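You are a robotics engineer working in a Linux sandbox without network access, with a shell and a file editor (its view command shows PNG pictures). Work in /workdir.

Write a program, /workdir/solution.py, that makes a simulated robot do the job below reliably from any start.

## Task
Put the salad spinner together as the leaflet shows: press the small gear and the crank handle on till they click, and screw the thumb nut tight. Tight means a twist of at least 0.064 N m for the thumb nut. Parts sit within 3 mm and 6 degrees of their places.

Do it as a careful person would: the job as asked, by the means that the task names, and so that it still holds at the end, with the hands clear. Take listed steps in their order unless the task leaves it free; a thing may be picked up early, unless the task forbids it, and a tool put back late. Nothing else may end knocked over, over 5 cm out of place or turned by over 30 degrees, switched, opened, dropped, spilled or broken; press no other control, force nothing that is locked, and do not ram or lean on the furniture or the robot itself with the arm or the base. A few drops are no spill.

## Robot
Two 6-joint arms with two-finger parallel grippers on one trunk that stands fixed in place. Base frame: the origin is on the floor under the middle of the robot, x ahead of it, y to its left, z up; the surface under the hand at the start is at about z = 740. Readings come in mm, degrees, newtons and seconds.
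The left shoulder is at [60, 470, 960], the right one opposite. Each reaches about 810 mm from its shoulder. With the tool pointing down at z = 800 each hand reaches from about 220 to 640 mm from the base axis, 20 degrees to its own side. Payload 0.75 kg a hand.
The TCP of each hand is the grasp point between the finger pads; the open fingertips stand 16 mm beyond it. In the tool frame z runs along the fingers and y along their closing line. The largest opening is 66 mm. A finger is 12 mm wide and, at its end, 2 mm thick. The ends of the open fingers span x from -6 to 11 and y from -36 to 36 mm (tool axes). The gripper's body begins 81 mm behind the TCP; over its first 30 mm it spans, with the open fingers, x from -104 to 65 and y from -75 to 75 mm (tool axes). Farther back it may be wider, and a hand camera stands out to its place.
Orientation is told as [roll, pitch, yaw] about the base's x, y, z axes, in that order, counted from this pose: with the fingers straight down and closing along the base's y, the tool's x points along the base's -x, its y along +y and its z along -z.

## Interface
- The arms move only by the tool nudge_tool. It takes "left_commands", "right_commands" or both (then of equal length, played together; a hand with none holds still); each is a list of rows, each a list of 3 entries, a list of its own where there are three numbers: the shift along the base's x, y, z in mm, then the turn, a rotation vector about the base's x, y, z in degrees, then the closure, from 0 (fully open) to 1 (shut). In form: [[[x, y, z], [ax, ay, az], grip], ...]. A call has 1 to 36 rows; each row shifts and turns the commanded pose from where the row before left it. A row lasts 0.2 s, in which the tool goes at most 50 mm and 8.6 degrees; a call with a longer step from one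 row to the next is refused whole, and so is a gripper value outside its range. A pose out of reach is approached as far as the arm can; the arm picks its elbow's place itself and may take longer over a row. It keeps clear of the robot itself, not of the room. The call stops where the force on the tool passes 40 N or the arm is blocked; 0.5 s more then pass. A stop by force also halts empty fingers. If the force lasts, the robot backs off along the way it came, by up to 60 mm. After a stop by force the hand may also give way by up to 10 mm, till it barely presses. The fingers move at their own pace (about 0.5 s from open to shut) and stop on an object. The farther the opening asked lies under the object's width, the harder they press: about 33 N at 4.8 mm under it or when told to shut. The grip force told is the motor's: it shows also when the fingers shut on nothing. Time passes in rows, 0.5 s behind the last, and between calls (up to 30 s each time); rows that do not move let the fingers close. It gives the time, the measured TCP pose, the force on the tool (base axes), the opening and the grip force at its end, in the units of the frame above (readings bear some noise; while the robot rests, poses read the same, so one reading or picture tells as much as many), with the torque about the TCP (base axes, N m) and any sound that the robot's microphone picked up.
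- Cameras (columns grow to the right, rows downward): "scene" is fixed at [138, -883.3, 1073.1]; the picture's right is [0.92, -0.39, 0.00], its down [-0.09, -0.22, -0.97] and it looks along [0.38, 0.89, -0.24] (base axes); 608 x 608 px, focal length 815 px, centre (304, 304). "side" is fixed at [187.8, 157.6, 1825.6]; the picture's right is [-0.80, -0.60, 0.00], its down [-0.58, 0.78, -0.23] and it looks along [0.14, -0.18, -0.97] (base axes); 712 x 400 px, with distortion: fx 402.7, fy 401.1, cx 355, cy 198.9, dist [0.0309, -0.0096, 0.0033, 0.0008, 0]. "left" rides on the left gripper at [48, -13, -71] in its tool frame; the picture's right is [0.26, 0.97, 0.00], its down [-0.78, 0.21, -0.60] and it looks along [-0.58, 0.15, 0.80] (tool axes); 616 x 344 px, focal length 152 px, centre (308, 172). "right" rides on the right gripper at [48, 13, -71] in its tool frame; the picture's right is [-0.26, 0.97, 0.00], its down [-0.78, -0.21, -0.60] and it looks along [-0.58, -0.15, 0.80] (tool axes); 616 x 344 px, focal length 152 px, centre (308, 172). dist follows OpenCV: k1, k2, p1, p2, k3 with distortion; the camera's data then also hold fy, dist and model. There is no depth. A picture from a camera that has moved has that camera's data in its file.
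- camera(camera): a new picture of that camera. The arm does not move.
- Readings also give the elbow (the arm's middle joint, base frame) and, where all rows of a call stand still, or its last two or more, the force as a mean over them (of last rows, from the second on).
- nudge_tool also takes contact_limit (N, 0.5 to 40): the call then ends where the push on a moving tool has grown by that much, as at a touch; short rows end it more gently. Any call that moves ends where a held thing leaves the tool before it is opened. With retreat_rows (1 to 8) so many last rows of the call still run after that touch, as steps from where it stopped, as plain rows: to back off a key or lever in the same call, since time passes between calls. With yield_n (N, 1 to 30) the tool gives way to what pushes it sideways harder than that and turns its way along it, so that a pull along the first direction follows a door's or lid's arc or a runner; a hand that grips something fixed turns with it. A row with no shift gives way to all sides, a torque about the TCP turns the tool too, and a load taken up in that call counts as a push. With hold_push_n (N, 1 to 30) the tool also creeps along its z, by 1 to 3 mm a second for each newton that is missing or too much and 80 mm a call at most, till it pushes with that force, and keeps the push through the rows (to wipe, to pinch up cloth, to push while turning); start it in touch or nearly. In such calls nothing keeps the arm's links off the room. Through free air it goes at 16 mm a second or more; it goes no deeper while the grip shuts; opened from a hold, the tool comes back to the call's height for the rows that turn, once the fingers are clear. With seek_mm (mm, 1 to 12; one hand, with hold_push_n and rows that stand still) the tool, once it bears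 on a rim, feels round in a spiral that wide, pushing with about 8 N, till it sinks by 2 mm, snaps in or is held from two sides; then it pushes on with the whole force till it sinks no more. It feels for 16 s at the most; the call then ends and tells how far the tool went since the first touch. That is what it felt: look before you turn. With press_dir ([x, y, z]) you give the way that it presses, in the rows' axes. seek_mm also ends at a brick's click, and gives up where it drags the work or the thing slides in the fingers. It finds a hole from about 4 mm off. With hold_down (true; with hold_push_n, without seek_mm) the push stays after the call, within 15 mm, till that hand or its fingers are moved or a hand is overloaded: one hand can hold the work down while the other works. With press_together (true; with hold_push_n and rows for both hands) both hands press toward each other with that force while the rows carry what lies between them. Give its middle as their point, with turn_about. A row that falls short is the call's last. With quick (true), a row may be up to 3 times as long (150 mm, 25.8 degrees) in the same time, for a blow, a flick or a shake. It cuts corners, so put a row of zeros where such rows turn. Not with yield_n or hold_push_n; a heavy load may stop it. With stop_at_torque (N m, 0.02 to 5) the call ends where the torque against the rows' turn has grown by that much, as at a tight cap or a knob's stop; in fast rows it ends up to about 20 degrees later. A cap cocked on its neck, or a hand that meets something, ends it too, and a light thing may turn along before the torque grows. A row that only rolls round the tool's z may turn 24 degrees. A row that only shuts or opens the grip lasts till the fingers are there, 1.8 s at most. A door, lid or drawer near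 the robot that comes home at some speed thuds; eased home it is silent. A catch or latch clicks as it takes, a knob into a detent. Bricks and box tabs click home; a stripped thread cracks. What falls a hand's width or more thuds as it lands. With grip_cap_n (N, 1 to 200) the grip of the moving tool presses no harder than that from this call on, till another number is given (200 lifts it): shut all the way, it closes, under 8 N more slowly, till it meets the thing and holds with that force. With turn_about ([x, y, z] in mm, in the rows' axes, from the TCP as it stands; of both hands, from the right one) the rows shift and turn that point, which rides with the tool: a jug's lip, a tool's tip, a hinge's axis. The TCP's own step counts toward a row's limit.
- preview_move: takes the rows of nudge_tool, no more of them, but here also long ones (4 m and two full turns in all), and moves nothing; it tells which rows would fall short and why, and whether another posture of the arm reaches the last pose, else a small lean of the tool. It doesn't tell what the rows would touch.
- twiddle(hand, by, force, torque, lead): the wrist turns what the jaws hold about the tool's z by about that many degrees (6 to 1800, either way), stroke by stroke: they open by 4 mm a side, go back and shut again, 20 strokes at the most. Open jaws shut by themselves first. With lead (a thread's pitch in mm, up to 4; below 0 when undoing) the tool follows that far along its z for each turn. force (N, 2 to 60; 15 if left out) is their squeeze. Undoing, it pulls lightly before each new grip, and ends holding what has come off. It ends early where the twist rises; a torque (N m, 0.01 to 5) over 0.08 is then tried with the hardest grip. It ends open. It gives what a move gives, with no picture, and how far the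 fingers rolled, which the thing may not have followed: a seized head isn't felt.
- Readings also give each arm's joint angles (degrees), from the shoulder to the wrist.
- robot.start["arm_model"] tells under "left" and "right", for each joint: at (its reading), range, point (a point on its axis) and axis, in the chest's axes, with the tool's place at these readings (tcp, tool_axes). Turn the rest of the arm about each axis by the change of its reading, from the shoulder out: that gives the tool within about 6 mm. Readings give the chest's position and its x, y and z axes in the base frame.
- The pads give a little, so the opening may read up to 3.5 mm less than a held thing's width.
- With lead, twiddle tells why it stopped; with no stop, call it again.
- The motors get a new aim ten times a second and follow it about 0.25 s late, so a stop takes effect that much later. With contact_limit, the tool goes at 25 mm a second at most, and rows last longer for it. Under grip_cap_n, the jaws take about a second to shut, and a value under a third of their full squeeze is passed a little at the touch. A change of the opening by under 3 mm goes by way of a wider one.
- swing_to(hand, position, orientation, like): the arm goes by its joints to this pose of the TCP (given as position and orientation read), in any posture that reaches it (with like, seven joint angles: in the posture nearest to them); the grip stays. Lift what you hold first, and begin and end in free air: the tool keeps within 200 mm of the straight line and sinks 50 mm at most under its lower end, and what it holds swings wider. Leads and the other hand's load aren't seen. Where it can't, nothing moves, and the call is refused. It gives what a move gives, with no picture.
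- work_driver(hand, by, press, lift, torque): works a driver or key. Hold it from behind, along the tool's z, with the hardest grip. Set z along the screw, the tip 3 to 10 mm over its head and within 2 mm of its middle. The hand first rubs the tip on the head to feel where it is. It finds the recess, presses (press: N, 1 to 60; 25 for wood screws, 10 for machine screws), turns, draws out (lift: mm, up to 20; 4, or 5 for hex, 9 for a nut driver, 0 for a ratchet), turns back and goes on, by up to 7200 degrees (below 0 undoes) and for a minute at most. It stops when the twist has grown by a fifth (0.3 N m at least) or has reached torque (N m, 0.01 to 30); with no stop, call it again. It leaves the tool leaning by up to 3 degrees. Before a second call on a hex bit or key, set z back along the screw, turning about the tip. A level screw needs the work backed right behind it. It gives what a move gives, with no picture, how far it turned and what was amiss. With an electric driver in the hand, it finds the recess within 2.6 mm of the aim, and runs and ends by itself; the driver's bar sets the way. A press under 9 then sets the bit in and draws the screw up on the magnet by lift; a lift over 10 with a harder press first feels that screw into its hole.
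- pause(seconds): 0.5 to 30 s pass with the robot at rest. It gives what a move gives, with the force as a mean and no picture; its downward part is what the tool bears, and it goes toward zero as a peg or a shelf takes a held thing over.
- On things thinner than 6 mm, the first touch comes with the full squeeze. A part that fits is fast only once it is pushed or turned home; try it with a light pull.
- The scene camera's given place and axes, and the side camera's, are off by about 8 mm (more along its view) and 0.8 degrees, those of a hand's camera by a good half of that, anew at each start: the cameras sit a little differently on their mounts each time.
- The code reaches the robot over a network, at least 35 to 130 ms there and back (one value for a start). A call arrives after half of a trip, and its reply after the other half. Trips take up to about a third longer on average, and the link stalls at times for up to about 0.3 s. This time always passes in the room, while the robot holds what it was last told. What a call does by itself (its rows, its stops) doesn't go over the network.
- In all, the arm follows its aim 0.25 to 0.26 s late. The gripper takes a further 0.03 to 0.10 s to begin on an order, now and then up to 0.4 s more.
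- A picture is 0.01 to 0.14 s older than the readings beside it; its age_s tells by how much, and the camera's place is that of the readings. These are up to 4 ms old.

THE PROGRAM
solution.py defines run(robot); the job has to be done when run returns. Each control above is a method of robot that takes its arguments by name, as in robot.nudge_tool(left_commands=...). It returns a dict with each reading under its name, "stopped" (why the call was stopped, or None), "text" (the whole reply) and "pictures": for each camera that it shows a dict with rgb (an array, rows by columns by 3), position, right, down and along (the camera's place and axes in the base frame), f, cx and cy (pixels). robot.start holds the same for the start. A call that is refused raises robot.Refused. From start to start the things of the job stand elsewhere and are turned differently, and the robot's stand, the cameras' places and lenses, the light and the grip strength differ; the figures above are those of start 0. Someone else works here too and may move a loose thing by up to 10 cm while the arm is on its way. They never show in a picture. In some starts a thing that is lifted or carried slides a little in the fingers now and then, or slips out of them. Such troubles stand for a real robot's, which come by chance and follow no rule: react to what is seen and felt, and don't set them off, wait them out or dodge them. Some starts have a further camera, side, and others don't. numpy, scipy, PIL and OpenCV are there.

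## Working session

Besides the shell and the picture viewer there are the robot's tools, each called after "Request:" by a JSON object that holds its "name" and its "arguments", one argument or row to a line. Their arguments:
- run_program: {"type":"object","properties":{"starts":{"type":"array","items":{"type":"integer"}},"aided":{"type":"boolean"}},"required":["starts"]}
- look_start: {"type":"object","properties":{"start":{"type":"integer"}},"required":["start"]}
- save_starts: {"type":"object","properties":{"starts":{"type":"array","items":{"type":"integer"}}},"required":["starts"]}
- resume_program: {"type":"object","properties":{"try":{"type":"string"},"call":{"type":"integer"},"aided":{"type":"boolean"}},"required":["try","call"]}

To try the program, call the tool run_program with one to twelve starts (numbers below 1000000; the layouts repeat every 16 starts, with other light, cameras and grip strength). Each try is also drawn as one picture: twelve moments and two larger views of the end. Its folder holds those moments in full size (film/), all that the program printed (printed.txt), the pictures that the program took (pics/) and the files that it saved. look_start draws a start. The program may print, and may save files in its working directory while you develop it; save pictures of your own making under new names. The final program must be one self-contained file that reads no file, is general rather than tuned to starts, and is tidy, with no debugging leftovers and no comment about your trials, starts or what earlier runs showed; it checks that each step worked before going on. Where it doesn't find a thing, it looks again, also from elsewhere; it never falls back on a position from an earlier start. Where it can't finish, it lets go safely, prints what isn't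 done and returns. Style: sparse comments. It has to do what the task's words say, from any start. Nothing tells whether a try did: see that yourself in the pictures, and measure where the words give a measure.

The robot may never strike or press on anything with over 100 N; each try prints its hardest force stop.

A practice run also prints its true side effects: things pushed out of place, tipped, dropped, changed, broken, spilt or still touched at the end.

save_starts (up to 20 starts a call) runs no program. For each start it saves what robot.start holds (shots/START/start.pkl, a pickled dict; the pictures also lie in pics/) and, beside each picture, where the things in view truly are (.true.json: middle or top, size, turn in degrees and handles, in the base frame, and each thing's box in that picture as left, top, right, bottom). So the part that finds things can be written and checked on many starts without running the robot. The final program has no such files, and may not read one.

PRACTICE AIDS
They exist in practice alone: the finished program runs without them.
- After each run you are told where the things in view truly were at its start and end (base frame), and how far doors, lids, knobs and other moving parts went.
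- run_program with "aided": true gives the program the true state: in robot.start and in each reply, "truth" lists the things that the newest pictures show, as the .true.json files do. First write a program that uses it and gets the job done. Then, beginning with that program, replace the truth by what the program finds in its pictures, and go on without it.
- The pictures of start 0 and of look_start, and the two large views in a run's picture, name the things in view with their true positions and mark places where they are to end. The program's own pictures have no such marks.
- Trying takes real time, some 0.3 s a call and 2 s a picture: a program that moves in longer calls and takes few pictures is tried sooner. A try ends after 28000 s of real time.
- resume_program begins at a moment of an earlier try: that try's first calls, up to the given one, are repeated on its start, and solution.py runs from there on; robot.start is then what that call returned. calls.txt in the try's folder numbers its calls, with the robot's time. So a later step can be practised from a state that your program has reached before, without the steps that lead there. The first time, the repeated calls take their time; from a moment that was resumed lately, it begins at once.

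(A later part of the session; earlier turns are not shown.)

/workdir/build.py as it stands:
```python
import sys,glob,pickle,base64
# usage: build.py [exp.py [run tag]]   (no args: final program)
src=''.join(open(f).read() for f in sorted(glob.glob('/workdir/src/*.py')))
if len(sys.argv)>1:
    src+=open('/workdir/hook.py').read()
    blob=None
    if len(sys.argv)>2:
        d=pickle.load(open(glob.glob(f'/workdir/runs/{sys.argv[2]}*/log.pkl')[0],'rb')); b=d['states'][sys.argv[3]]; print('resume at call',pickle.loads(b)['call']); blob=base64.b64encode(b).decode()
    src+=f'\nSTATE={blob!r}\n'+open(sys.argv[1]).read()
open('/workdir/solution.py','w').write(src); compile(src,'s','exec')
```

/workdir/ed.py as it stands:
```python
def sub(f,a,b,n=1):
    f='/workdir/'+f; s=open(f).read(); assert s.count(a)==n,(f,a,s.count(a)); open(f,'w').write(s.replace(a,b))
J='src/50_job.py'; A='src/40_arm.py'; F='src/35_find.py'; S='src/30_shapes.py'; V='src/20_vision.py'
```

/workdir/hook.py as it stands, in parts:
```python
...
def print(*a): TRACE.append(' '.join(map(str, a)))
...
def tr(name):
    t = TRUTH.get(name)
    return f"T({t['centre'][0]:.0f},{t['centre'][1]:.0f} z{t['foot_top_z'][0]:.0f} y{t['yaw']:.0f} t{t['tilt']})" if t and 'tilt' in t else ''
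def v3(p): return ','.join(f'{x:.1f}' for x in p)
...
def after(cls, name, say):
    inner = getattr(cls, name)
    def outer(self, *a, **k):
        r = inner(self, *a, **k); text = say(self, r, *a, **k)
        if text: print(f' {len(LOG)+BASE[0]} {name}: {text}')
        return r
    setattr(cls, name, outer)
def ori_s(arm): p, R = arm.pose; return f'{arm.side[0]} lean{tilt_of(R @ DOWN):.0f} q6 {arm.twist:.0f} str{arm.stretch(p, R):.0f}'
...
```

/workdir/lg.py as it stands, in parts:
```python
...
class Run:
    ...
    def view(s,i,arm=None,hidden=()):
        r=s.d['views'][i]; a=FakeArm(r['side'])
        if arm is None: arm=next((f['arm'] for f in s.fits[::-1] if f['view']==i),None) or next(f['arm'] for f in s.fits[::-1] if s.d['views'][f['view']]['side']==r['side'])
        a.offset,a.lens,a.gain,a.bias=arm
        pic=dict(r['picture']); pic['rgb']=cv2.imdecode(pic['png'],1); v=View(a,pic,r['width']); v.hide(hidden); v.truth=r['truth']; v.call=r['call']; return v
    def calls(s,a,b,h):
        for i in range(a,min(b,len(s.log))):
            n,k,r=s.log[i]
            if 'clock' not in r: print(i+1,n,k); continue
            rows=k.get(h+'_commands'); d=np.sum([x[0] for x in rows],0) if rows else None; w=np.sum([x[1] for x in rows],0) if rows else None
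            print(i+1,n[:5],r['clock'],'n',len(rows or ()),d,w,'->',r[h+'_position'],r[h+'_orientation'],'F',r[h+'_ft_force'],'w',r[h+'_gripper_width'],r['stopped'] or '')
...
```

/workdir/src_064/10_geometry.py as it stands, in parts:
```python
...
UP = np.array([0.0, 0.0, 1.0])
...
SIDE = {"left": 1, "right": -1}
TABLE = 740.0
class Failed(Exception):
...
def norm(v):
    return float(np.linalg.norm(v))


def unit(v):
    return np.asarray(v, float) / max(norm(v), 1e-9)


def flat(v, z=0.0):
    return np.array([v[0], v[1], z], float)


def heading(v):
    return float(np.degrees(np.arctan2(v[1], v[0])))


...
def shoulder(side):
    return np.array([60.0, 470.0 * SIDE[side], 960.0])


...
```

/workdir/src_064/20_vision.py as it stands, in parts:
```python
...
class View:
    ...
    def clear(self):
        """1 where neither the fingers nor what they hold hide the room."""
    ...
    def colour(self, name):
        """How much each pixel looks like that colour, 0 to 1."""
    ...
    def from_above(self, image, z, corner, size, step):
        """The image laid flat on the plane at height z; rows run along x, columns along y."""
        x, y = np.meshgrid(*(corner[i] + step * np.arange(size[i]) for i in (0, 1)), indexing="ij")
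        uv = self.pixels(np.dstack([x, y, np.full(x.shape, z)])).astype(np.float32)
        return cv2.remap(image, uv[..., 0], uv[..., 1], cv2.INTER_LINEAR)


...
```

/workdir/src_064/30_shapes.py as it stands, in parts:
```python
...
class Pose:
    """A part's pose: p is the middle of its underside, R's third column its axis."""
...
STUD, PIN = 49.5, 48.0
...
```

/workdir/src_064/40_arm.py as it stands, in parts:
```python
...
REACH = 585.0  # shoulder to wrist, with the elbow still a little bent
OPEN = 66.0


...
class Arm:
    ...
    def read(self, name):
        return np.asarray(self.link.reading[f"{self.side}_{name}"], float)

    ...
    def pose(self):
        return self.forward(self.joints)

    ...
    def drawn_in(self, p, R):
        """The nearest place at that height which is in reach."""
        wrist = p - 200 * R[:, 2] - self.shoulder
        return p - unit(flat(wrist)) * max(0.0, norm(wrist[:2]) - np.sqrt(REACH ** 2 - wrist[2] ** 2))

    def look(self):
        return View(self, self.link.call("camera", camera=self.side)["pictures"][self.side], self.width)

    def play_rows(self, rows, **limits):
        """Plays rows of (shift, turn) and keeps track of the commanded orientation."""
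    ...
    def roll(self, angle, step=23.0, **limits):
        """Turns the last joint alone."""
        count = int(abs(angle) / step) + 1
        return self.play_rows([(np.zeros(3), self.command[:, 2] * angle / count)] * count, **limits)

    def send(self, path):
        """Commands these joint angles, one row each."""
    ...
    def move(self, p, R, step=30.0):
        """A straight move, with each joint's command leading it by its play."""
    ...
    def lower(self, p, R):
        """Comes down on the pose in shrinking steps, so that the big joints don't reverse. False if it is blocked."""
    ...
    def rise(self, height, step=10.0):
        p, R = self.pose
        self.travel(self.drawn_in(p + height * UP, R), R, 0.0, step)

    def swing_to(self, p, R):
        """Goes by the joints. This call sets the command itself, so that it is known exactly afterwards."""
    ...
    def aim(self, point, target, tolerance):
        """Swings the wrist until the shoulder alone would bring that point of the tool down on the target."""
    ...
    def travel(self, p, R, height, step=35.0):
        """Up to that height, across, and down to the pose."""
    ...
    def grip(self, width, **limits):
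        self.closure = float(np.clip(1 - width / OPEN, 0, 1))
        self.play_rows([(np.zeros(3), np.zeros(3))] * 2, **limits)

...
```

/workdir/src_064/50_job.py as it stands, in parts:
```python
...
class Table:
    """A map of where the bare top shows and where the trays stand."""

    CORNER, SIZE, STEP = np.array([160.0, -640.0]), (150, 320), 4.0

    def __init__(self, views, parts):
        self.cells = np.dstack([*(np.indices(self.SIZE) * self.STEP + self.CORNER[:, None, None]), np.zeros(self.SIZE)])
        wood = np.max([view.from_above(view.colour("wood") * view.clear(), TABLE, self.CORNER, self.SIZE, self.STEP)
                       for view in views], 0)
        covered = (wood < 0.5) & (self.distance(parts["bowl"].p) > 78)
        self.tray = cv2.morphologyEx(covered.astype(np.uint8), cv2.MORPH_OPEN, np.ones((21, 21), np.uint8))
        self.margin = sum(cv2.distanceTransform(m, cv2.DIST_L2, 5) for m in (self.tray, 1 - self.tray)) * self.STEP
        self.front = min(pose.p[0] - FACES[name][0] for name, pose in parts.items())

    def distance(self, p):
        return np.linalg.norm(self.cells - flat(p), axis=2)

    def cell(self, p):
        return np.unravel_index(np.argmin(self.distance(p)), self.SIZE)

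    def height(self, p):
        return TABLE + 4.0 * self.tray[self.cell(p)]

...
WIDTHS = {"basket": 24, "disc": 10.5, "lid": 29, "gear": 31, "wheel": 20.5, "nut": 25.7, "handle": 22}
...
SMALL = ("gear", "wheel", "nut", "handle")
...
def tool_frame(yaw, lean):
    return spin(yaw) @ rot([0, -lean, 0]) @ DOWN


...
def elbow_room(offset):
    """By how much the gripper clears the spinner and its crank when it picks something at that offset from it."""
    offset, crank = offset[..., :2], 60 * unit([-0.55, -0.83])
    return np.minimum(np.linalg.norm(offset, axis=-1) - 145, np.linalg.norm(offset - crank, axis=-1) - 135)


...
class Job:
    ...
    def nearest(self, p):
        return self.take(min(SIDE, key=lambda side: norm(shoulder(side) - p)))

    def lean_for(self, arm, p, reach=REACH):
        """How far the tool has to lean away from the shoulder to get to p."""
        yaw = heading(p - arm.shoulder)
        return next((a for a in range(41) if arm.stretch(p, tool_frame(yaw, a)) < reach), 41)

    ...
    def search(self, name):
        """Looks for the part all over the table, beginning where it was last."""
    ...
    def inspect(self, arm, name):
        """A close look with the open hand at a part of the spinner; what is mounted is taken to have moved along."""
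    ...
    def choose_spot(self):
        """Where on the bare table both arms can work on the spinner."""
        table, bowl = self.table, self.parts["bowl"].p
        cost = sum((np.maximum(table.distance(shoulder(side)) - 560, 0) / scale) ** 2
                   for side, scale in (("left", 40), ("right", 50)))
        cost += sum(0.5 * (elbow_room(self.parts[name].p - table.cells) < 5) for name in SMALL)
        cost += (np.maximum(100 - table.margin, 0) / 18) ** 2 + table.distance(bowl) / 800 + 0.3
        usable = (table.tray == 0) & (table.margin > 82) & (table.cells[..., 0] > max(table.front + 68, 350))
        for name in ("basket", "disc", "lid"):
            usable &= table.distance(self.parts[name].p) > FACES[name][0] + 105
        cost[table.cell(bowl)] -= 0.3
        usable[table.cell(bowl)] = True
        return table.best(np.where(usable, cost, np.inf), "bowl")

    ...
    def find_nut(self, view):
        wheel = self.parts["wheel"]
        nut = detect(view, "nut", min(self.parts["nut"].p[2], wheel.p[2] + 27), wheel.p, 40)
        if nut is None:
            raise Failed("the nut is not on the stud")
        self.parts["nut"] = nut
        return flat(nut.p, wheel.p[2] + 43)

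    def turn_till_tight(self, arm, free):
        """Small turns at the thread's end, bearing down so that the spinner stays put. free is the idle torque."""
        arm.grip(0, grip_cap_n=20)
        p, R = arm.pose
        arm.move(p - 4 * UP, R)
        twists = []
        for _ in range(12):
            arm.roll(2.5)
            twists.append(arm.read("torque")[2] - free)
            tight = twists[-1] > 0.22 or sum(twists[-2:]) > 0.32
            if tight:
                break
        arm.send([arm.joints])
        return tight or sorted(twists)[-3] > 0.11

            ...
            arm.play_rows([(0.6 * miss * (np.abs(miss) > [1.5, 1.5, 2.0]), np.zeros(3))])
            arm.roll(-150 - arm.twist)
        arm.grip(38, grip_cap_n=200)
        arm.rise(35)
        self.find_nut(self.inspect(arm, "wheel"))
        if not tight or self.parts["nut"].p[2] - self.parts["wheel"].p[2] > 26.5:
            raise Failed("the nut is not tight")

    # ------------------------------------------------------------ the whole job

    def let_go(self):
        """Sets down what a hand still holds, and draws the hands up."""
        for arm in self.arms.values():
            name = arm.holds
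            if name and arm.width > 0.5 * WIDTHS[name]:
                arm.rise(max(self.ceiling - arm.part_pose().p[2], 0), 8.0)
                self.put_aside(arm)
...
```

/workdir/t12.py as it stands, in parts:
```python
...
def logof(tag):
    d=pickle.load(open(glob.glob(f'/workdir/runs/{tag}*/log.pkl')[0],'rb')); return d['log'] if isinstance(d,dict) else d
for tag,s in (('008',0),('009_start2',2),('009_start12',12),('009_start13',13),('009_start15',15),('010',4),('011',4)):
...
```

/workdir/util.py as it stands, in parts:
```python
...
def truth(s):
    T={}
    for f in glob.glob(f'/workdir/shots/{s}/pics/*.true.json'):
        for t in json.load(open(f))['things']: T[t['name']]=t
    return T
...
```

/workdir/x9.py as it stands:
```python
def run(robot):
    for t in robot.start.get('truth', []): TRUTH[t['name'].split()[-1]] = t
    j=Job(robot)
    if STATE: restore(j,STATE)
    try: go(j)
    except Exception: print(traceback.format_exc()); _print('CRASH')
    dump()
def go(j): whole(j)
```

View /workdir/v/a.png

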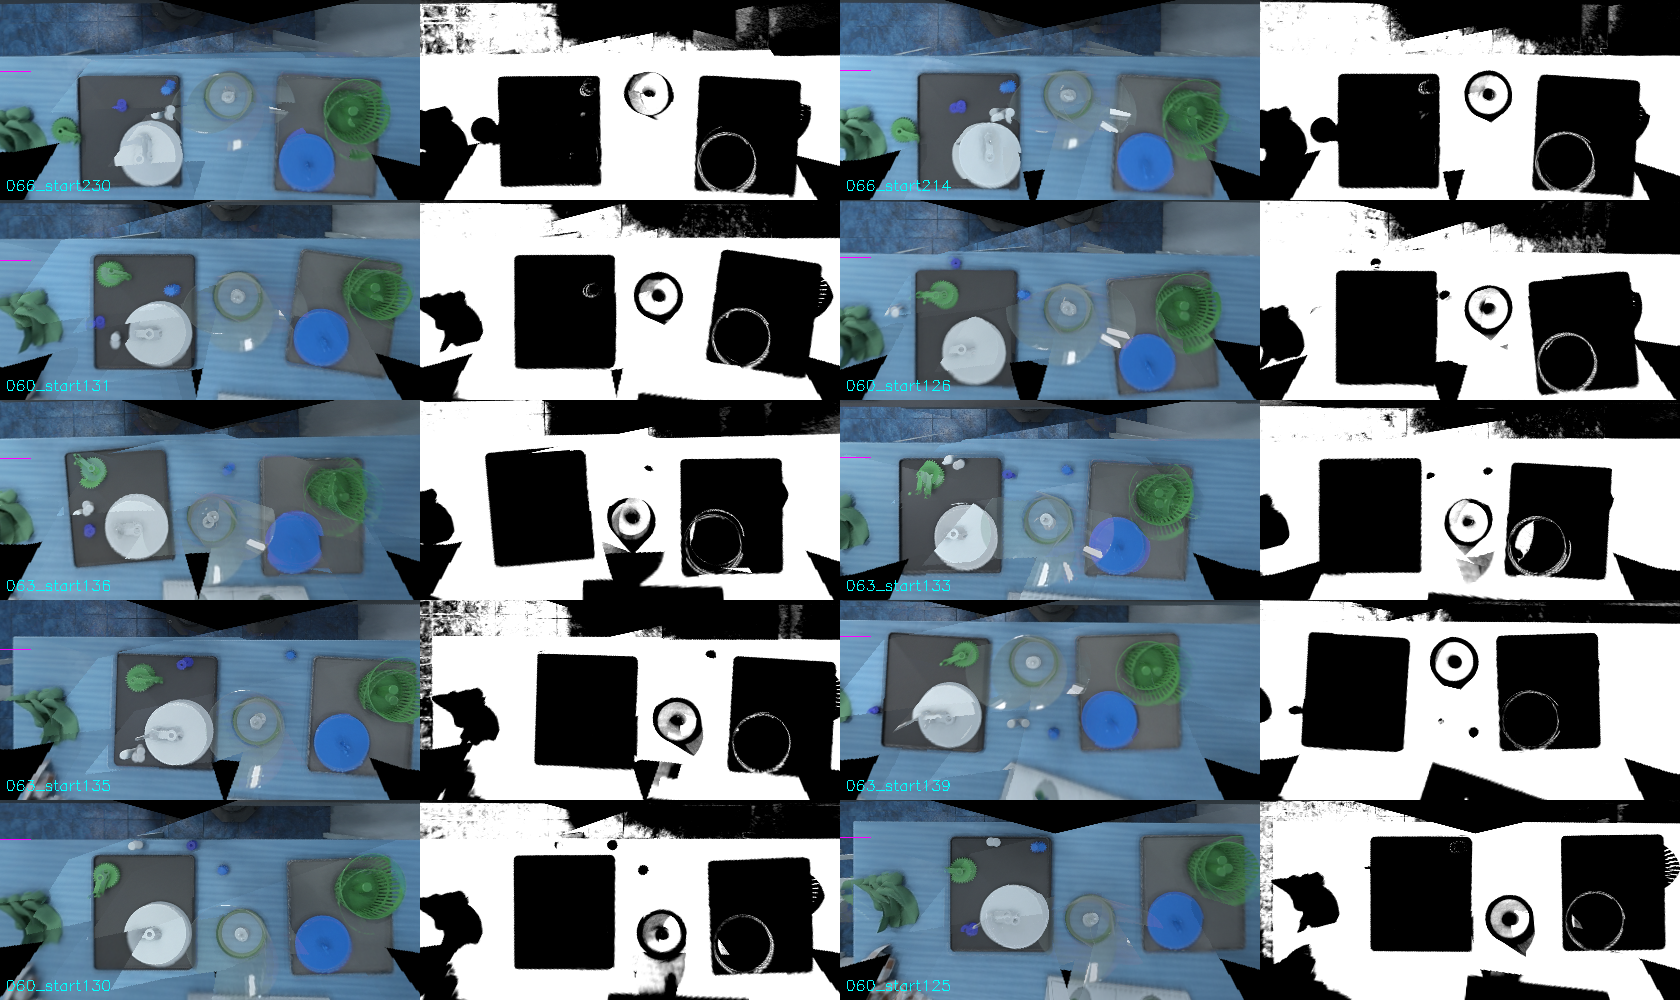

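```bash
cd /workdir && cat > t83.py <<'E'
from lg import *
out=[]
for tag in sys.argv[1:]:
  for d in sorted(glob.glob(f'runs/{tag}*/log.pkl')):
    r=Run(d.split('/')[1])
    if '0' not in r.d['states']: continue
    st=pickle.loads(r.d['states']['0']); vs=[]
    for i in range(6):
        a=st['arms'][r.d['views'][i]['side']]; vs.append(r.view(i,(a['offset'],a['lens'],a['gain'],a['bias'])))
    C,S,T=np.array([160.,-640]),(150,320),4.0
    light=np.max([v.from_above((v.rgb@v.arm.gain*v.clear()).astype(np.float32),TABLE,C,S,T) for v in vs],0)[:,110:220]+1
    old=st['job']['table'][1]['front']; x=160+4*np.arange(144)
    ratio=np.median(light[:-6]/light[6:],1)
    tray=vs[-1].truth.get('tray'); n=int(d.split('start')[1].split('/')[0])
    out.append((n%16,n,f'old {old:.0f}',[int(np.max(x[(ratio<k)&(x<old)],initial=0)) for k in (.7,.8,.85,.9,.95)]))
for k in range(16): print(k,*[f'{o[2]}{o[3]}'.replace(' ','') for o in sorted(out) if o[0]==k])
E
python3 t83.py 060 063 066 055 034; echo; grep -c "torque grew" runs/06[03]*/trace.txt | awk -F: '{print $2}' | sort | uniq -c
```

```text
0 old249[220,220,220,220,232] old247[220,220,220,220,220]
1 old275[224,224,224,224,224] old274[224,224,224,224,224]
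2 old280[276,276,276,276,276]
3 old343[272,272,272,276,276] old343[272,272,272,272,272]
4 old292[276,276,276,276,276] old293[272,276,276,276,276] old293[272,272,276,276,276]
5 old333[272,272,272,272,272] old333[256,272,272,272,272] old333[272,272,272,272,272]
6 old366[320,324,324,324,324] old367[324,324,324,324,328] old368[320,324,324,328,328] old371[324,324,324,328,328] old374[316,320,320,332,332]
7 old306[268,272,272,272,272] old309[268,268,276,276,276] old308[272,272,272,272,272]
8 old334[252,256,256,260,264] old336[260,268,268,268,268] old336[260,260,264,264,268] old336[264,264,264,268,272]
9 old269[224,224,224,224,224] old272[224,224,224,224,224] old267[232,232,232,232,232] old273[224,224,224,224,272]
10 old312[276,276,276,276,280] old312[260,264,264,264,264] old311[264,264,264,264,264]
11 old269[228,228,228,268,268] old269[224,224,224,224,224] old268[232,232,232,232,232] old271[224,224,224,224,224] old273[224,224,224,224,224]
12 old281[272,272,272,272,272] old284[272,272,272,272,272]
13 old272[224,224,224,224,224]
14 old332[312,316,316,316,316] old333[312,312,312,316,316]
15 old265[236,236,236,236,236] old265[232,232,232,232,236]

     23 1
      1 2
```

```bash
cd /workdir && python3 - <<'E'
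from ed import *
sub(J,'''    """A map of where the bare top shows and where the trays stand."""''','''    """A map of where the bare top shows, where it ends and where the trays stand."""''')
sub(J,'''        wood = np.max([view.from_above(view.colour("wood") * view.clear(), TABLE, self.CORNER, self.SIZE, self.STEP)
                       for view in views], 0)
''','''        wood = self.mosaic(views, lambda view: view.colour("wood"))
''')
sub(J,'''for name, pose in parts.items())

    def distance(''','''for name, pose in parts.items())
        light, x = self.mosaic(views, lambda view: view.rgb @ view.arm.gain)[:, 110:220] + 1, self.cells[:-6, 0, 0]
        darker = x[(np.median(light[:-6] / light[6:], 1) < 0.85) & (x < self.front)]
        self.edge = max(darker, default=self.front)

    def mosaic(self, views, layer):
        return np.max([view.from_above(layer(view) * view.clear(), TABLE, self.CORNER, self.SIZE, self.STEP)
                       for view in views], 0)

    def distance(''')
sub(J,'''        """Where on the bare table both arms can work on the spinner."""''','''        """Where on the bare table both arms can work on the spinner, and one can stand upright over its stud."""''')
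sub(J,'''        cost += sum(0.5 * (elbow_room(''','''        inward = flat(shoulder("right")) - table.cells
        studs = table.cells + STUD * inward / np.linalg.norm(inward, axis=2, keepdims=True)
        reach = np.min([np.linalg.norm(studs - flat(shoulder(side)), axis=2) for side in SIDE], 0)
        cost += (np.maximum(reach - UPRIGHT_REACH + 25, 0) / 15) ** 2
        cost += sum(0.5 * (elbow_room(''')
sub(J,"max(table.front + 68, 350)","max(table.edge + 80, 350)")
sub(A,"OPEN = 66.0\n","UPRIGHT_REACH = 555.0  # level distance from the shoulder up to which an upright tool holds still while it rolls\nOPEN = 66.0\n")
E
cat > t84.py <<'E'
from lg import *
exec(''.join(open(f).read() for f in sorted(glob.glob('/workdir/src/[45]*.py'))))
out=[]
for tag in sys.argv[1:]:
  for d in sorted(glob.glob(f'runs/{tag}*/log.pkl')):
    r=Run(d.split('/')[1])
    if '0' not in r.d['states']: continue
    st=pickle.loads(r.d['states']['0']); vs=[]
    for i in range(6):
        a=st['arms'][r.d['views'][i]['side']]; vs.append(r.view(i,(a['offset'],a['lens'],a['gain'],a['bias'])))
    j=Job.__new__(Job); j.parts={n:Pose(v[1]['p'],v[1]['R']) for n,v in st['job']['parts'].items()}; j.table=Table(vs,j.parts)
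    s=j.choose_spot(); n=int(d.split('start')[1].split('/')[0]); stud=s+STUD*unit(flat(shoulder('right')-s))
    out.append((n%16,n,f"e{j.table.edge:.0f} spot {s[0]:.0f},{s[1]:.0f} m{j.table.margin[j.table.cell(s)]:.0f} nut l{norm(flat(stud-shoulder('left'))):.0f} r{norm(flat(stud-shoulder('right'))):.0f} bowl l{norm(flat(s-shoulder('left'))):.0f} aside {sum(elbow_room(j.parts[k].p-s)<0 for k in SMALL)}"))
for k in range(16): print(k,*[o[2] for o in sorted(out) if o[0]==k],sep=' | ')
E
python3 t84.py 060 063 066
```

```text
0 | e220 spot 368,0 m128 nut l583 r512 bowl l562 aside 3 | e220 spot 368,0 m140 nut l583 r512 bowl l562 aside 3
1 | e224 spot 368,0 m108 nut l583 r512 bowl l562 aside 1
2 | e276 spot 360,32 m92 nut l553 r535 bowl l531 aside 2
3 | e272 spot 356,32 m96 nut l552 r533 bowl l529 aside 0
4 | e276 spot 360,-12 m100 nut l590 r498 bowl l568 aside 1 | e276 spot 360,-12 m100 nut l590 r498 bowl l568 aside 1
5 | e272 spot 368,0 m113 nut l583 r512 bowl l562 aside 2 | e272 spot 368,0 m112 nut l583 r512 bowl l562 aside 2
6 | e324 spot 408,-4 m110 nut l604 r532 bowl l588 aside 1 | e324 spot 408,-4 m119 nut l604 r532 bowl l588 aside 1 | e324 spot 408,-4 m110 nut l604 r532 bowl l588 aside 1 | e320 spot 404,0 m140 nut l599 r533 bowl l582 aside 1
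7 | e276 spot 360,96 m88 nut l501 r591 bowl l479 aside 2 | e272 spot 356,104 m88 nut l493 r596 bowl l471 aside 1
8 | e264 spot 368,0 m118 nut l583 r512 bowl l562 aside 1 | e264 spot 368,0 m117 nut l583 r512 bowl l562 aside 1
9 | e232 spot 368,0 m108 nut l583 r512 bowl l562 aside 2 | e224 spot 368,0 m112 nut l583 r512 bowl l562 aside 2
10 | e264 spot 352,36 m110 nut l547 r535 bowl l523 aside 1
11 | e232 spot 352,-28 m96 nut l601 r480 bowl l577 aside 0 | e224 spot 352,-24 m96 nut l597 r484 bowl l574 aside 0 | e224 spot 352,-24 m96 nut l597 r484 bowl l574 aside 0
12 | e272 spot 368,0 m108 nut l583 r512 bowl l562 aside 1 | e272 spot 368,0 m106 nut l583 r512 bowl l562 aside 1
13 | e224 spot 352,84 m92 nut l507 r577 bowl l484 aside 1
14 | e312 spot 396,4 m120 nut l592 r532 bowl l575 aside 1
15 | e232 spot 368,0 m116 nut l583 r512 bowl l562 aside 1
```

```bash
cd /workdir && python3 - <<'E'
from ed import *
s=open(J).read()
a=s.index('    def turn_till_tight('); b=s.index('    # ------------------------------------------------------------ the whole job')
s=s[:a]+'''    def reach_round_nut(self, arm, p, R):
        p = p + 15 * (-UP - R[:, 2])
        arm.closure = 1 - 38 / OPEN
        arm.travel(p + 35 * UP, R, 0.0)
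        if not arm.lower(p + UP, R):
            raise Failed("the fingers don't get round the nut")
        arm.send([arm.joints])

    def pinch_nut(self, arm, force):
        arm.grip(0, grip_cap_n=force)
        return abs(arm.width - WIDTHS["nut"]) < 2.5

    def draw_near(self, arm, p):
        """Pulls the spinner by the nut at p toward the shoulder."""
        out = flat(p - arm.shoulder)
        self.reach_round_nut(arm, p, tool_frame(heading(out), self.lean_for(arm, p + 35 * UP, UPRIGHT_REACH + 10)))
        if self.pinch_nut(arm, 200):
            p, R = arm.pose
            arm.move(p - unit(out) * min(norm(out) - UPRIGHT_REACH + 20, 50) - 2 * UP, R, 4.0)
        arm.grip(40)
        arm.rise(35)

    def nut_in_reach(self):
        """The arm that is to turn the nut, and where its tool has to stand."""
        for _ in range(5):
            arm = self.nearest(self.parts["nut"].p)
            p, R = arm.pose
            arm.swing_to(arm.drawn_in(p + 30 * UP, R), R)
            p = self.find_nut(self.inspect(arm, "wheel"))
            if norm(flat(p - arm.shoulder)) < UPRIGHT_REACH:
                return arm, p
            self.draw_near(arm, p)
        raise Failed("the nut is out of reach")

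    def turn_till_tight(self, arm, free):
        """Small turns at the thread's end, bearing down so that the spinner stays put. free is the idle torque."""
        p, R = arm.pose
        arm.move(p - 4 * UP, R)
        twists = []
        for _ in range(12):
            arm.roll(2.5)
            twists.append(arm.read("torque")[2] - free)
            tight = twists[-1] > 0.22 or sum(twists[-2:]) > 0.32
            if tight:
                break
        arm.send([arm.joints])
        return tight or sorted(twists)[-3] > 0.11

    def screw_nut(self):
        arm, p = self.nut_in_reach()
        self.reach_round_nut(arm, p, tool_frame(heading(p - arm.shoulder) + 150, 0))
        free, tight = [0.0], False
        for _ in range(14):
            if not self.pinch_nut(arm, 15):
                break
            stopped = arm.roll(150 - arm.twist, 20.0, stop_at_torque=0.08)
            free += [] if stopped else [arm.read("torque")[2]]
            arm.grip(37)
            miss = p - arm.pose[0]
            if stopped and abs(miss[2]) < 7:
                arm.roll(min(100 - arm.twist, 0))
                with suppress(Failed):  # the fingers may hide it
                    p = self.find_nut(arm.look())
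                arm.aim(np.zeros(3), flat(p, arm.pose[0][2]), 1.2)
                tight = self.pinch_nut(arm, 20) and self.turn_till_tight(arm, np.median(free))
            if stopped or np.abs(miss).max() > 7:
                break
            arm.play_rows([(0.6 * miss * (np.abs(miss) > [1.5, 1.5, 2.0]), np.zeros(3))])
            arm.roll(-150 - arm.twist)
        arm.grip(38, grip_cap_n=200)
        arm.rise(35)
        self.find_nut(self.inspect(arm, "wheel"))
        if not tight or self.parts["nut"].p[2] - self.parts["wheel"].p[2] > 26.5:
            raise Failed("the nut is not tight")

'''+s[b:]
open(J,'w').write(s)
E
cat > t85.py <<'E'
import sys,glob,re,numpy as np
np.set_printoptions(precision=1,suppress=True,linewidth=200)
for tag in sys.argv[1:]:
  for d in sorted(glob.glob(f'/workdir/runs/{tag}*/')):
    T=open(d+'trace.txt').read()
    if '== 8' not in T: continue
    T=T[T.index('== 8'):].split('== 9')[0].split('Trouble')[0]
    w=np.array(re.findall(r'inspect: wheel \(([-\d.]+),([-\d.]+),([-\d.]+)',T)[0],float); n=np.array(re.findall(r'find_nut: \(([-\d.]+),([-\d.]+)',T)[0],float)
    m=np.array(re.findall(r'roll: \d\d\d tcp ([-\d.]+),([-\d.]+),([-\d.]+)',T),float)
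    if len(m): e=m-np.r_[n,w[2]+43]; print(d[-13:],len(m),'xy',np.abs(e[:,:2]).max(1),'z',e[:,2])
E
python3 t85.py 060 063
```

```text
060_start120/ 8 xy [2.5 0.9 1.2 1.4 1.4 1.8 1.4 1.3] z [ 4.  -1.5  0.  -1.7  0.  -1.5  0.2  2.4]
060_start121/ 8 xy [1.  2.  0.7 0.7 0.8 1.  1.  0.5] z [-0.2  0.5  2.3  2.   1.4  0.8  0.7  1.5]
060_start122/ 8 xy [2.3 2.1 2.1 0.6 2.8 1.2 0.8 0.9] z [ 2.4  0.  -1.3  0.4  2.8  1.4  2.1  0.3]
060_start123/ 8 xy [2.3 1.4 1.9 2.  1.2 1.8 1.6 1.1] z [1.2 1.4 1.9 1.  2.2 1.9 2.2 0.9]
060_start124/ 8 xy [0.4 0.8 1.4 0.8 2.4 1.4 0.9 1.4] z [0.5 1.3 1.5 1.6 1.5 1.4 0.6 1.5]
060_start125/ 8 xy [1.5 1.5 1.6 1.5 1.1 0.8 1.1 5.7] z [1.5 2.  1.7 2.5 0.4 0.8 1.2 0.9]
060_start126/ 8 xy [2.3 2.6 1.7 1.3 2.2 2.  1.6 1.3] z [ 3.9 -0.9  2.3  1.6  1.1 -0.2  2.2 -1.4]
060_start127/ 8 xy [2.2 1.9 0.4 0.9 0.8 0.7 0.9 1.3] z [-0.2  1.4  0.1  1.3  2.   1.4  2.3  1.6]
060_start128/ 8 xy [1.8 1.2 1.5 0.9 1.5 0.8 1.5 1.1] z [2.  0.5 1.7 1.9 2.  2.6 2.  1.2]
060_start129/ 8 xy [1.9 2.6 1.8 1.9 1.3 1.4 1.2 2.4] z [-0.9  1.9  1.1  1.2  2.   1.2  0.9  1.3]
060_start130/ 8 xy [1.6 2.5 0.8 0.8 1.4 1.1 1.1 2.7] z [ 0.1  3.2  0.8  0.5  0.5  1.4  1.1 -0.3]
060_start131/ 8 xy [1.8 3.2 5.5 3.2 2.4 0.7 0.3 2. ] z [ 3.6  0.3  3.8 -0.4 -0.4 -0.5 -0.9  1. ]
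063_start132/ 8 xy [0.5 1.  1.6 2.2 0.5 0.8 1.2 0.6] z [0.6 0.4 0.  1.1 1.5 0.9 0.5 1.9]
063_start133/ 8 xy [0.9 0.9 1.7 2.1 0.4 0.9 1.5 1. ] z [0.5 1.6 1.3 1.7 3.3 2.3 1.6 1.5]
063_start134/ 8 xy [1.6 1.2 2.2 0.9 0.8 1.1 0.7 1.9] z [ 1.7  0.   0.3  0.3 -1.8 -1.  -0.3  0.9]
063_start135/ 8 xy [0.8 1.6 1.7 1.9 0.5 1.3 1.3 1.6] z [ 0.8  2.9  0.3  0.2  1.4  1.3  2.3 -1.2]
063_start136/ 8 xy [2.8 1.  1.6 1.9 1.3 1.2 1.4 2.2] z [-0.7  2.7  0.3  0.7  0.9  1.2  2.4  1.3]
063_start137/ 8 xy [1.4 2.2 1.3 1.1 1.7 1.3 1.6 1.3] z [1.5 1.6 0.4 1.7 2.8 0.7 1.7 2.1]
063_start139/ 8 xy [0.7 1.2 1.3 1.7 1.2 3.6 0.8 2.3] z [ 0.5  1.3  1.5  2.6  1.5  3.1 -1.2  0.6]
063_start148/ 8 xy [1.  1.4 2.4 1.  2.  1.  0.7 3.3] z [-0.8  0.3  0.9  1.7  0.8  0.6  1.1  1. ]
063_start149/ 8 xy [1.1 1.  1.6 1.8 1.5 1.9 1.3 0.8] z [0.9 0.6 1.3 1.4 2.  1.9 1.8 1.6]
063_start150/ 8 xy [1.8 1.6 1.6 1.5 2.  2.4 2.8 2.2] z [ 3.2  0.2  1.4  2.   1.6  2.9  2.  -0.3]
063_start151/ 8 xy [0.6 0.8 0.8 0.4 1.2 0.2 1.1 0.4] z [0.1 1.2 1.2 1.4 1.9 0.8 1.3 0.5]
063_start204/ 8 xy [4.1 1.9 2.  1.5 1.5 2.  1.2 2.5] z [4.2 1.7 1.2 1.5 1.  1.2 1.6 2. ]
```

```bash
cd /workdir; cat > x20.py <<'E'
Job.choose_spot = lambda j: flat(j.parts['bowl'].p, TABLE)
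after(Job, 'draw_near', lambda j, r, arm, p: f'{arm.side} from {v3(p)} d{norm(flat(p-arm.shoulder)):.0f} tcp {v3(arm.pose[0])} {tr("nut")} {tr("lid")} {tr("disc")} {tr("bowl")}')
after(Job, 'reach_round_nut', lambda j, r, arm, p, R: f'{ori_s(arm)} tcp {v3(arm.pose[0])} {tr("nut")} {tr("lid")} {tr("bowl")}')
E
cat x9.py >> x20.py; python3 build.py x20.py
```

```text
(no output)
```

Request:
{"name": "run_program", "arguments": {
  "starts": [230,214,225,233,222,227],
  "aided": true
}}

```text
start 230: the program ran to its end; ended at 619 s after 521 calls; force stops 0; side effects: none; picture: runs/067_start230/film.png
truly, at the start (base frame, mm): spinner bowl middle [438.0, 41.0, 783.0], turned -95.0 degrees; spinner basket middle [481.0, 384.0, 776.0], turned -93.0 degrees; drive disc middle [628.0, 270.0, 766.0], turned -93.0 degrees; spinner lid middle [612.0, -194.0, 772.0], turned -179.0 degrees; crank wheel middle [548.0, -439.0, 759.0], turned 70.0 degrees; small gear middle [413.0, -134.0, 751.0], turned 110.0 degrees; thumb nut middle [470.0, -276.0, 751.0], turned 93.0 degrees; crank handle middle [489.0, -140.0, 759.0], turned 122.0 degrees; grey parts tray middle [553.0, 330.0, 746.0], turned -93.0 degrees; black parts tray middle [544.0, -255.0, 746.0], turned -90.0 degrees
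truly, at the end (base frame, mm): spinner bowl middle [407.0, 16.0, 783.0], turned -115.0 degrees; spinner basket middle [406.0, 16.0, 781.0], turned -153.0 degrees; drive disc middle [406.0, 17.0, 829.0], turned -151.0 degrees; spinner lid middle [406.0, 16.0, 847.0], turned -158.0 degrees; crank wheel middle [350.0, -6.0, 859.0], turned -160.0 degrees; small gear middle [406.0, 17.0, 848.0], turned 105.0 degrees; thumb nut middle [359.0, -3.0, 870.0], turned 88.0 degrees; crank handle middle [314.0, -19.0, 878.0], turned 144.0 degrees; black parts tray middle [541.0, -253.0, 746.0], turned -90.0 degrees; grey parts tray middle [553.0, 330.0, 746.0], turned -93.0 degrees
['Trouble: the nut is out of reach.', 'Trouble: the nut is out of reach.', 'Trouble: the nut is not tight.']

start 214: the program ran to its end; ended at 598 s after 507 calls; force stops 1, the hardest at 42 N; side effects: none; picture: runs/067_start214/film.png
truly, at the start (base frame, mm): spinner bowl middle [438.0, 41.0, 783.0], turned -95.0 degrees; spinner basket middle [481.0, 384.0, 776.0], turned -93.0 degrees; drive disc middle [628.0, 271.0, 766.0], turned -93.0 degrees; spinner lid middle [612.0, -194.0, 772.0], turned -179.0 degrees; crank wheel middle [548.0, -439.0, 759.0], turned 70.0 degrees; small gear middle [413.0, -134.0, 751.0], turned 110.0 degrees; thumb nut middle [471.0, -276.0, 751.0], turned 93.0 degrees; crank handle middle [489.0, -140.0, 759.0], turned 122.0 degrees; black parts tray middle [544.0, -255.0, 746.0], turned -90.0 degrees; grey parts tray middle [553.0, 330.0, 746.0], turned -93.0 degrees
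truly, at the end (base frame, mm): spinner bowl middle [443.0, -22.0, 783.0], turned -139.0 degrees; spinner basket middle [442.0, -22.0, 781.0], turned -168.0 degrees; drive disc middle [442.0, -21.0, 829.0], turned -179.0 degrees; spinner lid middle [442.0, -21.0, 847.0], turned 162.0 degrees; crank wheel middle [385.0, -1.0, 859.0], turned 156.0 degrees; small gear middle [442.0, -21.0, 848.0], turned 104.0 degrees; thumb nut middle [393.0, -5.0, 870.0], turned 60.0 degrees; crank handle middle [350.0, 15.0, 878.0], turned 176.0 degrees; black parts tray middle [550.0, -263.0, 746.0], turned -88.0 degrees; grey parts tray middle [553.0, 330.0, 746.0], turned -93.0 degrees; green napkin middle [548.0, -586.0, 758.0]
['Trouble: stopped in row 5 (right hand): the held thing left ', 'Trouble: the nut is out of reach.', 'Trouble: the wheel is not where it was.']

start 225: the program ran to its end; ended at 685 s after 567 calls; force stops 0; side effects: none; picture: runs/067_start225/film.png
truly, at the start (base frame, mm): spinner bowl middle [465.0, 35.0, 783.0], turned -90.0 degrees; spinner basket middle [353.0, 382.0, 776.0], turned -89.0 degrees; drive disc middle [508.0, 280.0, 766.0], turned -89.0 degrees; spinner lid middle [502.0, -210.0, 771.0], turned -90.0 degrees; crank wheel middle [321.0, -307.0, 762.0], turned 27.0 degrees; small gear middle [314.0, -216.0, 751.0], turned -148.0 degrees; thumb nut middle [330.0, -70.0, 747.0], turned -135.0 degrees; crank handle middle [391.0, -416.0, 755.0], turned -20.0 degrees; grey parts tray middle [429.0, 334.0, 746.0], turned -89.0 degrees; black parts tray middle [440.0, -255.0, 746.0], turned -90.0 degrees
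truly, at the end (base frame, mm): spinner bowl middle [425.0, -5.0, 783.0], turned -85.0 degrees; spinner basket middle [425.0, -5.0, 781.0], turned -111.0 degrees; drive disc middle [426.0, -5.0, 829.0], turned -115.0 degrees; spinner lid middle [426.0, -4.0, 847.0], turned -132.0 degrees; crank wheel middle [385.0, -48.0, 859.0], turned -138.0 degrees; small gear middle [426.0, -5.0, 848.0], turned -43.0 degrees; thumb nut middle [392.0, -42.0, 870.0], turned -143.0 degrees; crank handle middle [357.0, -74.0, 878.0], turned 23.0 degrees; grey parts tray middle [429.0, 334.0, 746.0], turned -89.0 degrees; black parts tray middle [440.0, -255.0, 746.0], turned -90.0 degrees; green napkin middle [448.0, -586.0, 758.0]
['Trouble: the nut is out of reach.', 'Trouble: the nut is out of reach.', 'Trouble: the nut is out of reach.']

start 233: the program ran to its end; ended at 650 s after 567 calls; force stops 0; side effects: none; picture: runs/067_start233/film.png
truly, at the start (base frame, mm): spinner bowl middle [465.0, 35.0, 783.0], turned -90.0 degrees; spinner basket middle [377.0, 353.0, 776.0], turned -93.0 degrees; drive disc middle [525.0, 240.0, 766.0], turned -93.0 degrees; spinner lid middle [516.0, -257.0, 771.0], turned 138.0 degrees; crank wheel middle [313.0, -335.0, 762.0], turned 134.0 degrees; small gear middle [505.0, -88.0, 747.0], turned -100.0 degrees; thumb nut middle [286.0, 12.0, 747.0], turned 60.0 degrees; crank handle middle [286.0, -138.0, 759.0], turned 164.0 degrees; black parts tray middle [440.0, -255.0, 746.0], turned -90.0 degrees; grey parts tray middle [450.0, 299.0, 746.0], turned -93.0 degrees
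truly, at the end (base frame, mm): spinner bowl middle [464.0, -31.0, 783.0], turned -70.0 degrees; spinner basket middle [464.0, -31.0, 781.0], turned -67.0 degrees; drive disc middle [464.0, -31.0, 829.0], turned -50.0 degrees; spinner lid middle [463.0, -32.0, 847.0], turned -122.0 degrees; crank wheel middle [431.0, -83.0, 859.0], turned -127.0 degrees; small gear middle [464.0, -31.0, 848.0], turned -88.0 degrees; thumb nut middle [436.0, -75.0, 870.0], turned 51.0 degrees; crank handle middle [408.0, -113.0, 878.0], turned 134.0 degrees; black parts tray middle [442.0, -255.0, 746.0], turned -90.0 degrees; grey parts tray middle [450.0, 299.0, 746.0], turned -93.0 degrees; green napkin middle [447.0, -586.0, 758.0]
['Trouble: the nut is out of reach.', 'Trouble: the nut is out of reach.', 'Trouble: the nut is out of reach.']

start 222: the program ran to its end; ended at 780 s after 714 calls; force stops 0; side effects: none; picture: runs/067_start222/film.png
truly, at the start (base frame, mm): spinner bowl middle [486.0, 50.0, 783.0], turned -173.0 degrees; spinner basket middle [475.0, 373.0, 776.0], turned -84.0 degrees; drive disc middle [638.0, 285.0, 766.0], turned -84.0 degrees; spinner lid middle [606.0, -231.0, 771.0], turned -85.0 degrees; crank wheel middle [445.0, -325.0, 762.0], turned -90.0 degrees; small gear middle [446.0, -80.0, 747.0], turned 88.0 degrees; thumb nut middle [349.0, -287.0, 747.0], turned 167.0 degrees; crank handle middle [491.0, -450.0, 755.0], turned -14.0 degrees; black parts tray middle [540.0, -255.0, 746.0], turned -90.0 degrees; grey parts tray middle [555.0, 331.0, 746.0], turned -84.0 degrees
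truly, at the end (base frame, mm): spinner bowl middle [467.0, 50.0, 783.0], turned -178.0 degrees; spinner basket middle [466.0, 51.0, 781.0], turned -130.0 degrees; drive disc middle [466.0, 51.0, 829.0], turned -122.0 degrees; spinner lid middle [465.0, 50.0, 847.0], turned -176.0 degrees; crank wheel middle [406.0, 46.0, 859.0], turned -179.0 degrees; small gear middle [466.0, 51.0, 848.0], turned 67.0 degrees; thumb nut middle [415.0, 46.0, 870.0], turned 171.0 degrees; crank handle middle [367.0, 46.0, 878.0], turned 43.0 degrees; black parts tray middle [540.0, -255.0, 746.0], turned -90.0 degrees; grey parts tray middle [555.0, 331.0, 746.0], turned -84.0 degrees
['Trouble: the nut is out of reach.', 'Trouble: the nut is out of reach.', 'Trouble: the nut is out of reach.', 'Trouble: the nut is out of reach.']

start 227: the program ran to its end; ended at 477 s after 399 calls; force stops 0; side effects: none; picture: runs/067_start227/film.png
truly, at the start (base frame, mm): spinner bowl middle [445.0, 73.0, 783.0], turned -105.0 degrees; spinner basket middle [426.0, 444.0, 776.0], turned -98.0 degrees; drive disc middle [562.0, 318.0, 766.0], turned -98.0 degrees; spinner lid middle [552.0, -160.0, 771.0], turned -90.0 degrees; crank wheel middle [377.0, -290.0, 762.0], turned 84.0 degrees; small gear middle [423.0, -117.0, 751.0], turned 126.0 degrees; thumb nut middle [516.0, -333.0, 751.0], turned -117.0 degrees; crank handle middle [560.0, -287.0, 759.0], turned 79.0 degrees; black parts tray middle [490.0, -205.0, 746.0], turned -90.0 degrees; grey parts tray middle [493.0, 384.0, 746.0], turned -98.0 degrees; green napkin middle [497.0, -536.0, 758.0]
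truly, at the end (base frame, mm): spinner bowl middle [440.0, 71.0, 783.0], turned -109.0 degrees; spinner basket middle [440.0, 71.0, 781.0], turned -145.0 degrees; drive disc middle [439.0, 71.0, 829.0], turned -127.0 degrees; spinner lid middle [439.0, 70.0, 847.0], turned -137.0 degrees; crank wheel middle [395.0, 29.0, 859.0], turned -135.0 degrees; small gear middle [439.0, 71.0, 848.0], turned 87.0 degrees; thumb nut middle [402.0, 36.0, 870.0], turned -151.0 degrees; crank handle middle [368.0, 2.0, 878.0], turned 116.0 degrees; grey parts tray middle [493.0, 384.0, 746.0], turned -98.0 degrees; black parts tray middle [490.0, -205.0, 746.0], turned -90.0 degrees; green napkin middle [497.0, -536.0, 758.0]
[]
```

```bash
cd /workdir && sed -n '/^== 8/,/^== 9/p' runs/067_start225/trace.txt | grep -E "draw_near|reach_round" | cut -c1-200 | head -8; echo;  sed -n '/^== 8/,$p' runs/067_start214/trace.txt | grep -v -E "roll|find_nut|reach_round" | cut -c1-210 | head -60; python3 - <<'E'
from lg import *
import re
r=Run('067_start225'); n=int(re.search(r' (\d+) draw_near',open(r.dir+'trace.txt').read())[1]); s=re.search(r'draw_near: (\w+)',open(r.dir+'trace.txt').read())[1]; r.calls(n-8,n,s)
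E
```

```text
 289 reach_round_nut: r lean15 q6 3 str552 tcp 432.7,-9.2,882.2 T(433,-2 z871 y-140 t0) T(465,38 z820 y-129 t0) T(464,37 z740 y-90 t0)
 293 draw_near: right from 436.6,-6.2,884.4 d598 tcp 405.0,-43.5,923.0 T(432,-2 z871 y-141 t0) T(465,37 z820 y-130 t0) T(465,38 z807 y-114 t0) T(465,37 z740 y-91 t0)
 301 reach_round_nut: r lean16 q6 3 str551 tcp 432.5,-10.0,885.4 T(432,-2 z871 y-141 t0) T(465,37 z820 y-130 t0) T(465,37 z740 y-91 t0)
 305 draw_near: right from 435.6,-5.8,884.8 d597 tcp 402.9,-46.8,922.8 T(431,-3 z871 y-142 t0) T(463,36 z820 y-130 t0) T(464,36 z807 y-114 t0) T(463,35 z740 y-91 t0)
 313 reach_round_nut: r lean15 q6 3 str552 tcp 431.2,-10.9,883.9 T(431,-3 z871 y-142 t0) T(463,36 z820 y-130 t0) T(463,35 z740 y-91 t0)
 317 draw_near: right from 433.9,-7.1,884.4 d595 tcp 402.0,-47.0,923.3 T(430,-3 z871 y-142 t0) T(463,35 z820 y-130 t0) T(463,36 z807 y-113 t0) T(462,35 z740 y-91 t0)
 325 reach_round_nut: r lean15 q6 3 str552 tcp 431.4,-9.7,886.2 T(430,-3 z871 y-142 t0) T(463,35 z820 y-130 t0) T(462,35 z740 y-91 t0)
 329 draw_near: right from 433.2,-7.1,885.0 d595 tcp 401.3,-47.3,923.6 T(427,-5 z871 y-144 t0) T(461,33 z820 y-132 t0) T(461,33 z807 y-114 t0) T(460,32 z740 y-91 t0)

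== 8 at call 311 clock 328.1 pics 60 cpu 19 wall 276
 316 inspect: wheel (412.6,3.9,839.6 y-130 t0.1 s0.58/119) T(402,-4 z841 y-129 t0)
 325 draw_near: left from 412.8,2.6,882.6 d586 tcp 380.5,43.3,920.5 T(405,0 z871 y127 t0) T(440,37 z820 y-133 t0) T(440,37 z807 y-125 t0) T(439,37 z740 y-96 t0)
 328 inspect: wheel (408.9,0.6,839.2 y-137 t0.1 s0.53/115) T(398,-6 z841 y-136 t0)
 338 draw_near: left from 409.3,0.0,882.2 d586 tcp 377.2,40.9,918.7 T(399,-1 z871 y121 t0) T(437,33 z820 y-139 t0) T(438,33 z807 y-128 t0) T(437,33 z740 y-97 t0)
 341 inspect: wheel (402.6,-0.3,839.3 y-141 t0.3 s0.58/134) T(391,-7 z841 y-141 t0)
 350 draw_near: left from 402.6,-0.5,882.3 d582 tcp 377.7,42.3,918.9 T(397,-3 z871 y118 t0) T(437,28 z820 y-142 t0) T(438,28 z807 y-130 t0) T(437,28 z740 y-100 t0)
 355 inspect: wheel (400.4,-3.3,841.6 y-145 t0.4 s0.65/154) T(389,-9 z841 y-145 t0)
 365 draw_near: right from 400.4,-3.6,884.6 d577 tcp 371.4,-39.8,920.9 T(382,-18 z871 y120 t0) T(404,27 z820 y-116 t0) T(404,27 z807 y-104 t0) T(404,26 z740 y-74 t0)
 368 inspect: wheel (385.9,-18.4,840.1 y-119 t0.3 s0.73/199) T(377,-27 z841 y-119 t0)
 377 draw_near: right from 385.5,-18.9,883.1 d556 tcp 374.5,-35.7,917.2 T(381,-20 z871 y120 t0) T(406,24 z820 y-119 t0) T(406,24 z807 y-106 t0) T(405,23 z740 y-76 t0)
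Trouble: the nut is out of reach.
 380 inspect: wheel (385.5,-19.5,840.1 y-123 t0.2 s0.64/148) T(376,-28 z841 y-122 t0)
   [422] stopped in row 14 (right hand): the torque grew by the amount asked; the commanded pose is now the measured one
 436 inspect: wheel (389.6,-22.4,840.5 y157 t0.1 s0.64/139) T(376,-19 z841 y157 t0)
== 9 at call 436 clock 524.7 pics 68 cpu 22 wall 434
 438 inspect: wheel (389.6,-22.6,840.7 y157 t0.2 s0.74/167) T(376,-19 z841 y157 t0)
   [442] stopped in row 2 (right hand): the force on the tool passed its limit at 42 N (the readings are from after the stop); the commanded pose is now the measured one
 444 lower: BLOCKED 5.9,0.1,17.9
 454 pick: handle (493.1,-150.7,745.2 y-0 t0.1 s1.00/52) r lean0 q6 30 str541 w22.4 held -0.6,-0.0,27.6 T(486,-144 z768 y124 t0)
Trouble: the wheel is not where it was.
 458 free_place: 472.0,-188.0,744.0
 467 push: 0.0 (474.4,-186.2,746.5 y28 t0.3) T(472,-185 z744 y152 t0) F2
 472 inspect: wheel (398.0,-4.3,841.5 y155 t0.2 s0.65/125) T(385,0 z841 y155 t0)
 481 pick: handle (474.3,-186.0,745.3 y0 t0.1 s1.00/51) r lean6 q6 -0 str488 w22.1 held 5.5,-0.0,28.4 T(474,-182 z769 y152 t1)
 484 measure: gap 39.1 off -1.4,3.3 held 5.4,0.3,28.3 s0.82 w22.1 (350.6,19.2,902.0 y25 t1.4) T(347,21 z899 y176 t1) F-2 on (397.5,-4.6,840.9 y156 t0.4 s0.80/109)
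 487 measure: gap 24.8 off -0.9,-2.5 held 5.5,0.4,27.8 s0.95 w22.1 (352.0,13.6,887.4 y25 t1.2) T(348,15 z884 y176 t1) F0 on (398.2,-4.7,840.6 y155 t0.4 s0.84/93)
 490 dip: (352.4,15.3,875.3 y25 t1.2) T(349,16 z872 y176 t1) F-1
 491 lid_under_handle: t0.9 s0.01 T(442,-20 z820 y162 t0) T(385,0 z839 y155 t2)
 492 push: 0.0 (352.1,14.5,874.8 y25 t0.9) T(349,15 z872 y176 t1) F-2
 493 lid_under_handle: t1.5 s0.02 T(442,-20 z820 y162 t0) T(385,0 z840 y156 t0)
 495 push: 0.0 (352.2,14.7,873.1 y25 t0.3) T(349,16 z870 y176 t1) F-1
 496 lid_under_handle: t1.4 s0.02 T(442,-20 z820 y162 t0) T(385,0 z840 y156 t0)
   [498] heard: snap
 500 push: 16 (352.1,14.2,864.8 y24 t0.1) T(349,15 z861 y176 t1) F4
 500 press_on_pin: True
 505 seated: True (353.2,14.3,864.8 y0 t0.1 s0.88/43) rel -1.3,-1.1,2.2 T(350,15 z863 y176 t0)
== 10 at call 505 clock 594.3 pics 81 cpu 25 wall 497
286 nudge 324.6 n 2 [ -0.8   -1.48 -40.47] [-1.73  1.05  0.06] -> [430.7, -9.3, 898.1] [2.4, -15.5, 46.6] F [1.7, 0.8, 2.1] w 37.9 
287 nudge 325.4 n 1 [-0.    2.19 -7.53] [ 0.31  0.23 -0.11] -> [431.2, -8.2, 890.3] [2.5, -15.7, 46.5] F [0.8, 1.0, 2.3] w 37.9 
288 nudge 326.2 n 1 [ 0.29  0.99 -4.29] [ 0.04  0.09 -0.02] -> [429.6, -8.1, 882.1] [2.9, -14.8, 46.3] F [-7.4, -7.9, -0.9] w 37.9 
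289 nudge 327.0 n 1 [ 1.54  2.12 12.33] [ 0.87 -0.84  0.1 ] -> [430.1, -7.3, 883.0] [2.9, -14.9, 46.3] F [-2.5, -2.0, -1.9] w 37.9 
290 nudge 328.2 n 2 [0. 0. 0.] [0. 0. 0.] -> [430.8, -6.6, 884.1] [2.9, -15.2, 46.3] F [2.7, 3.6, -0.1] w 25.7 
291 nudge 331.4 n 13 [-30.64 -38.06   6.27] [ 0.62 -0.64 -0.15] -> [402.6, -42.1, 888.6] [3.1, -16.0, 46.2] F [7.8, 9.5, -2.4] w 25.7 
292 nudge 332.6 n 2 [0. 0. 0.] [0. 0. 0.] -> [402.3, -42.4, 889.0] [3.1, -16.0, 46.2] F [4.7, 6.4, -2.1] w 39.9 
293 nudge 334.1 n 4 [ 1.43  1.18 39.3 ] [ 0.39 -0.18 -0.11] -> [402.5, -41.5, 923.9] [3.2, -15.7, 46.3] F [-1.1, 0.5, -4.8] w 39.9 
```

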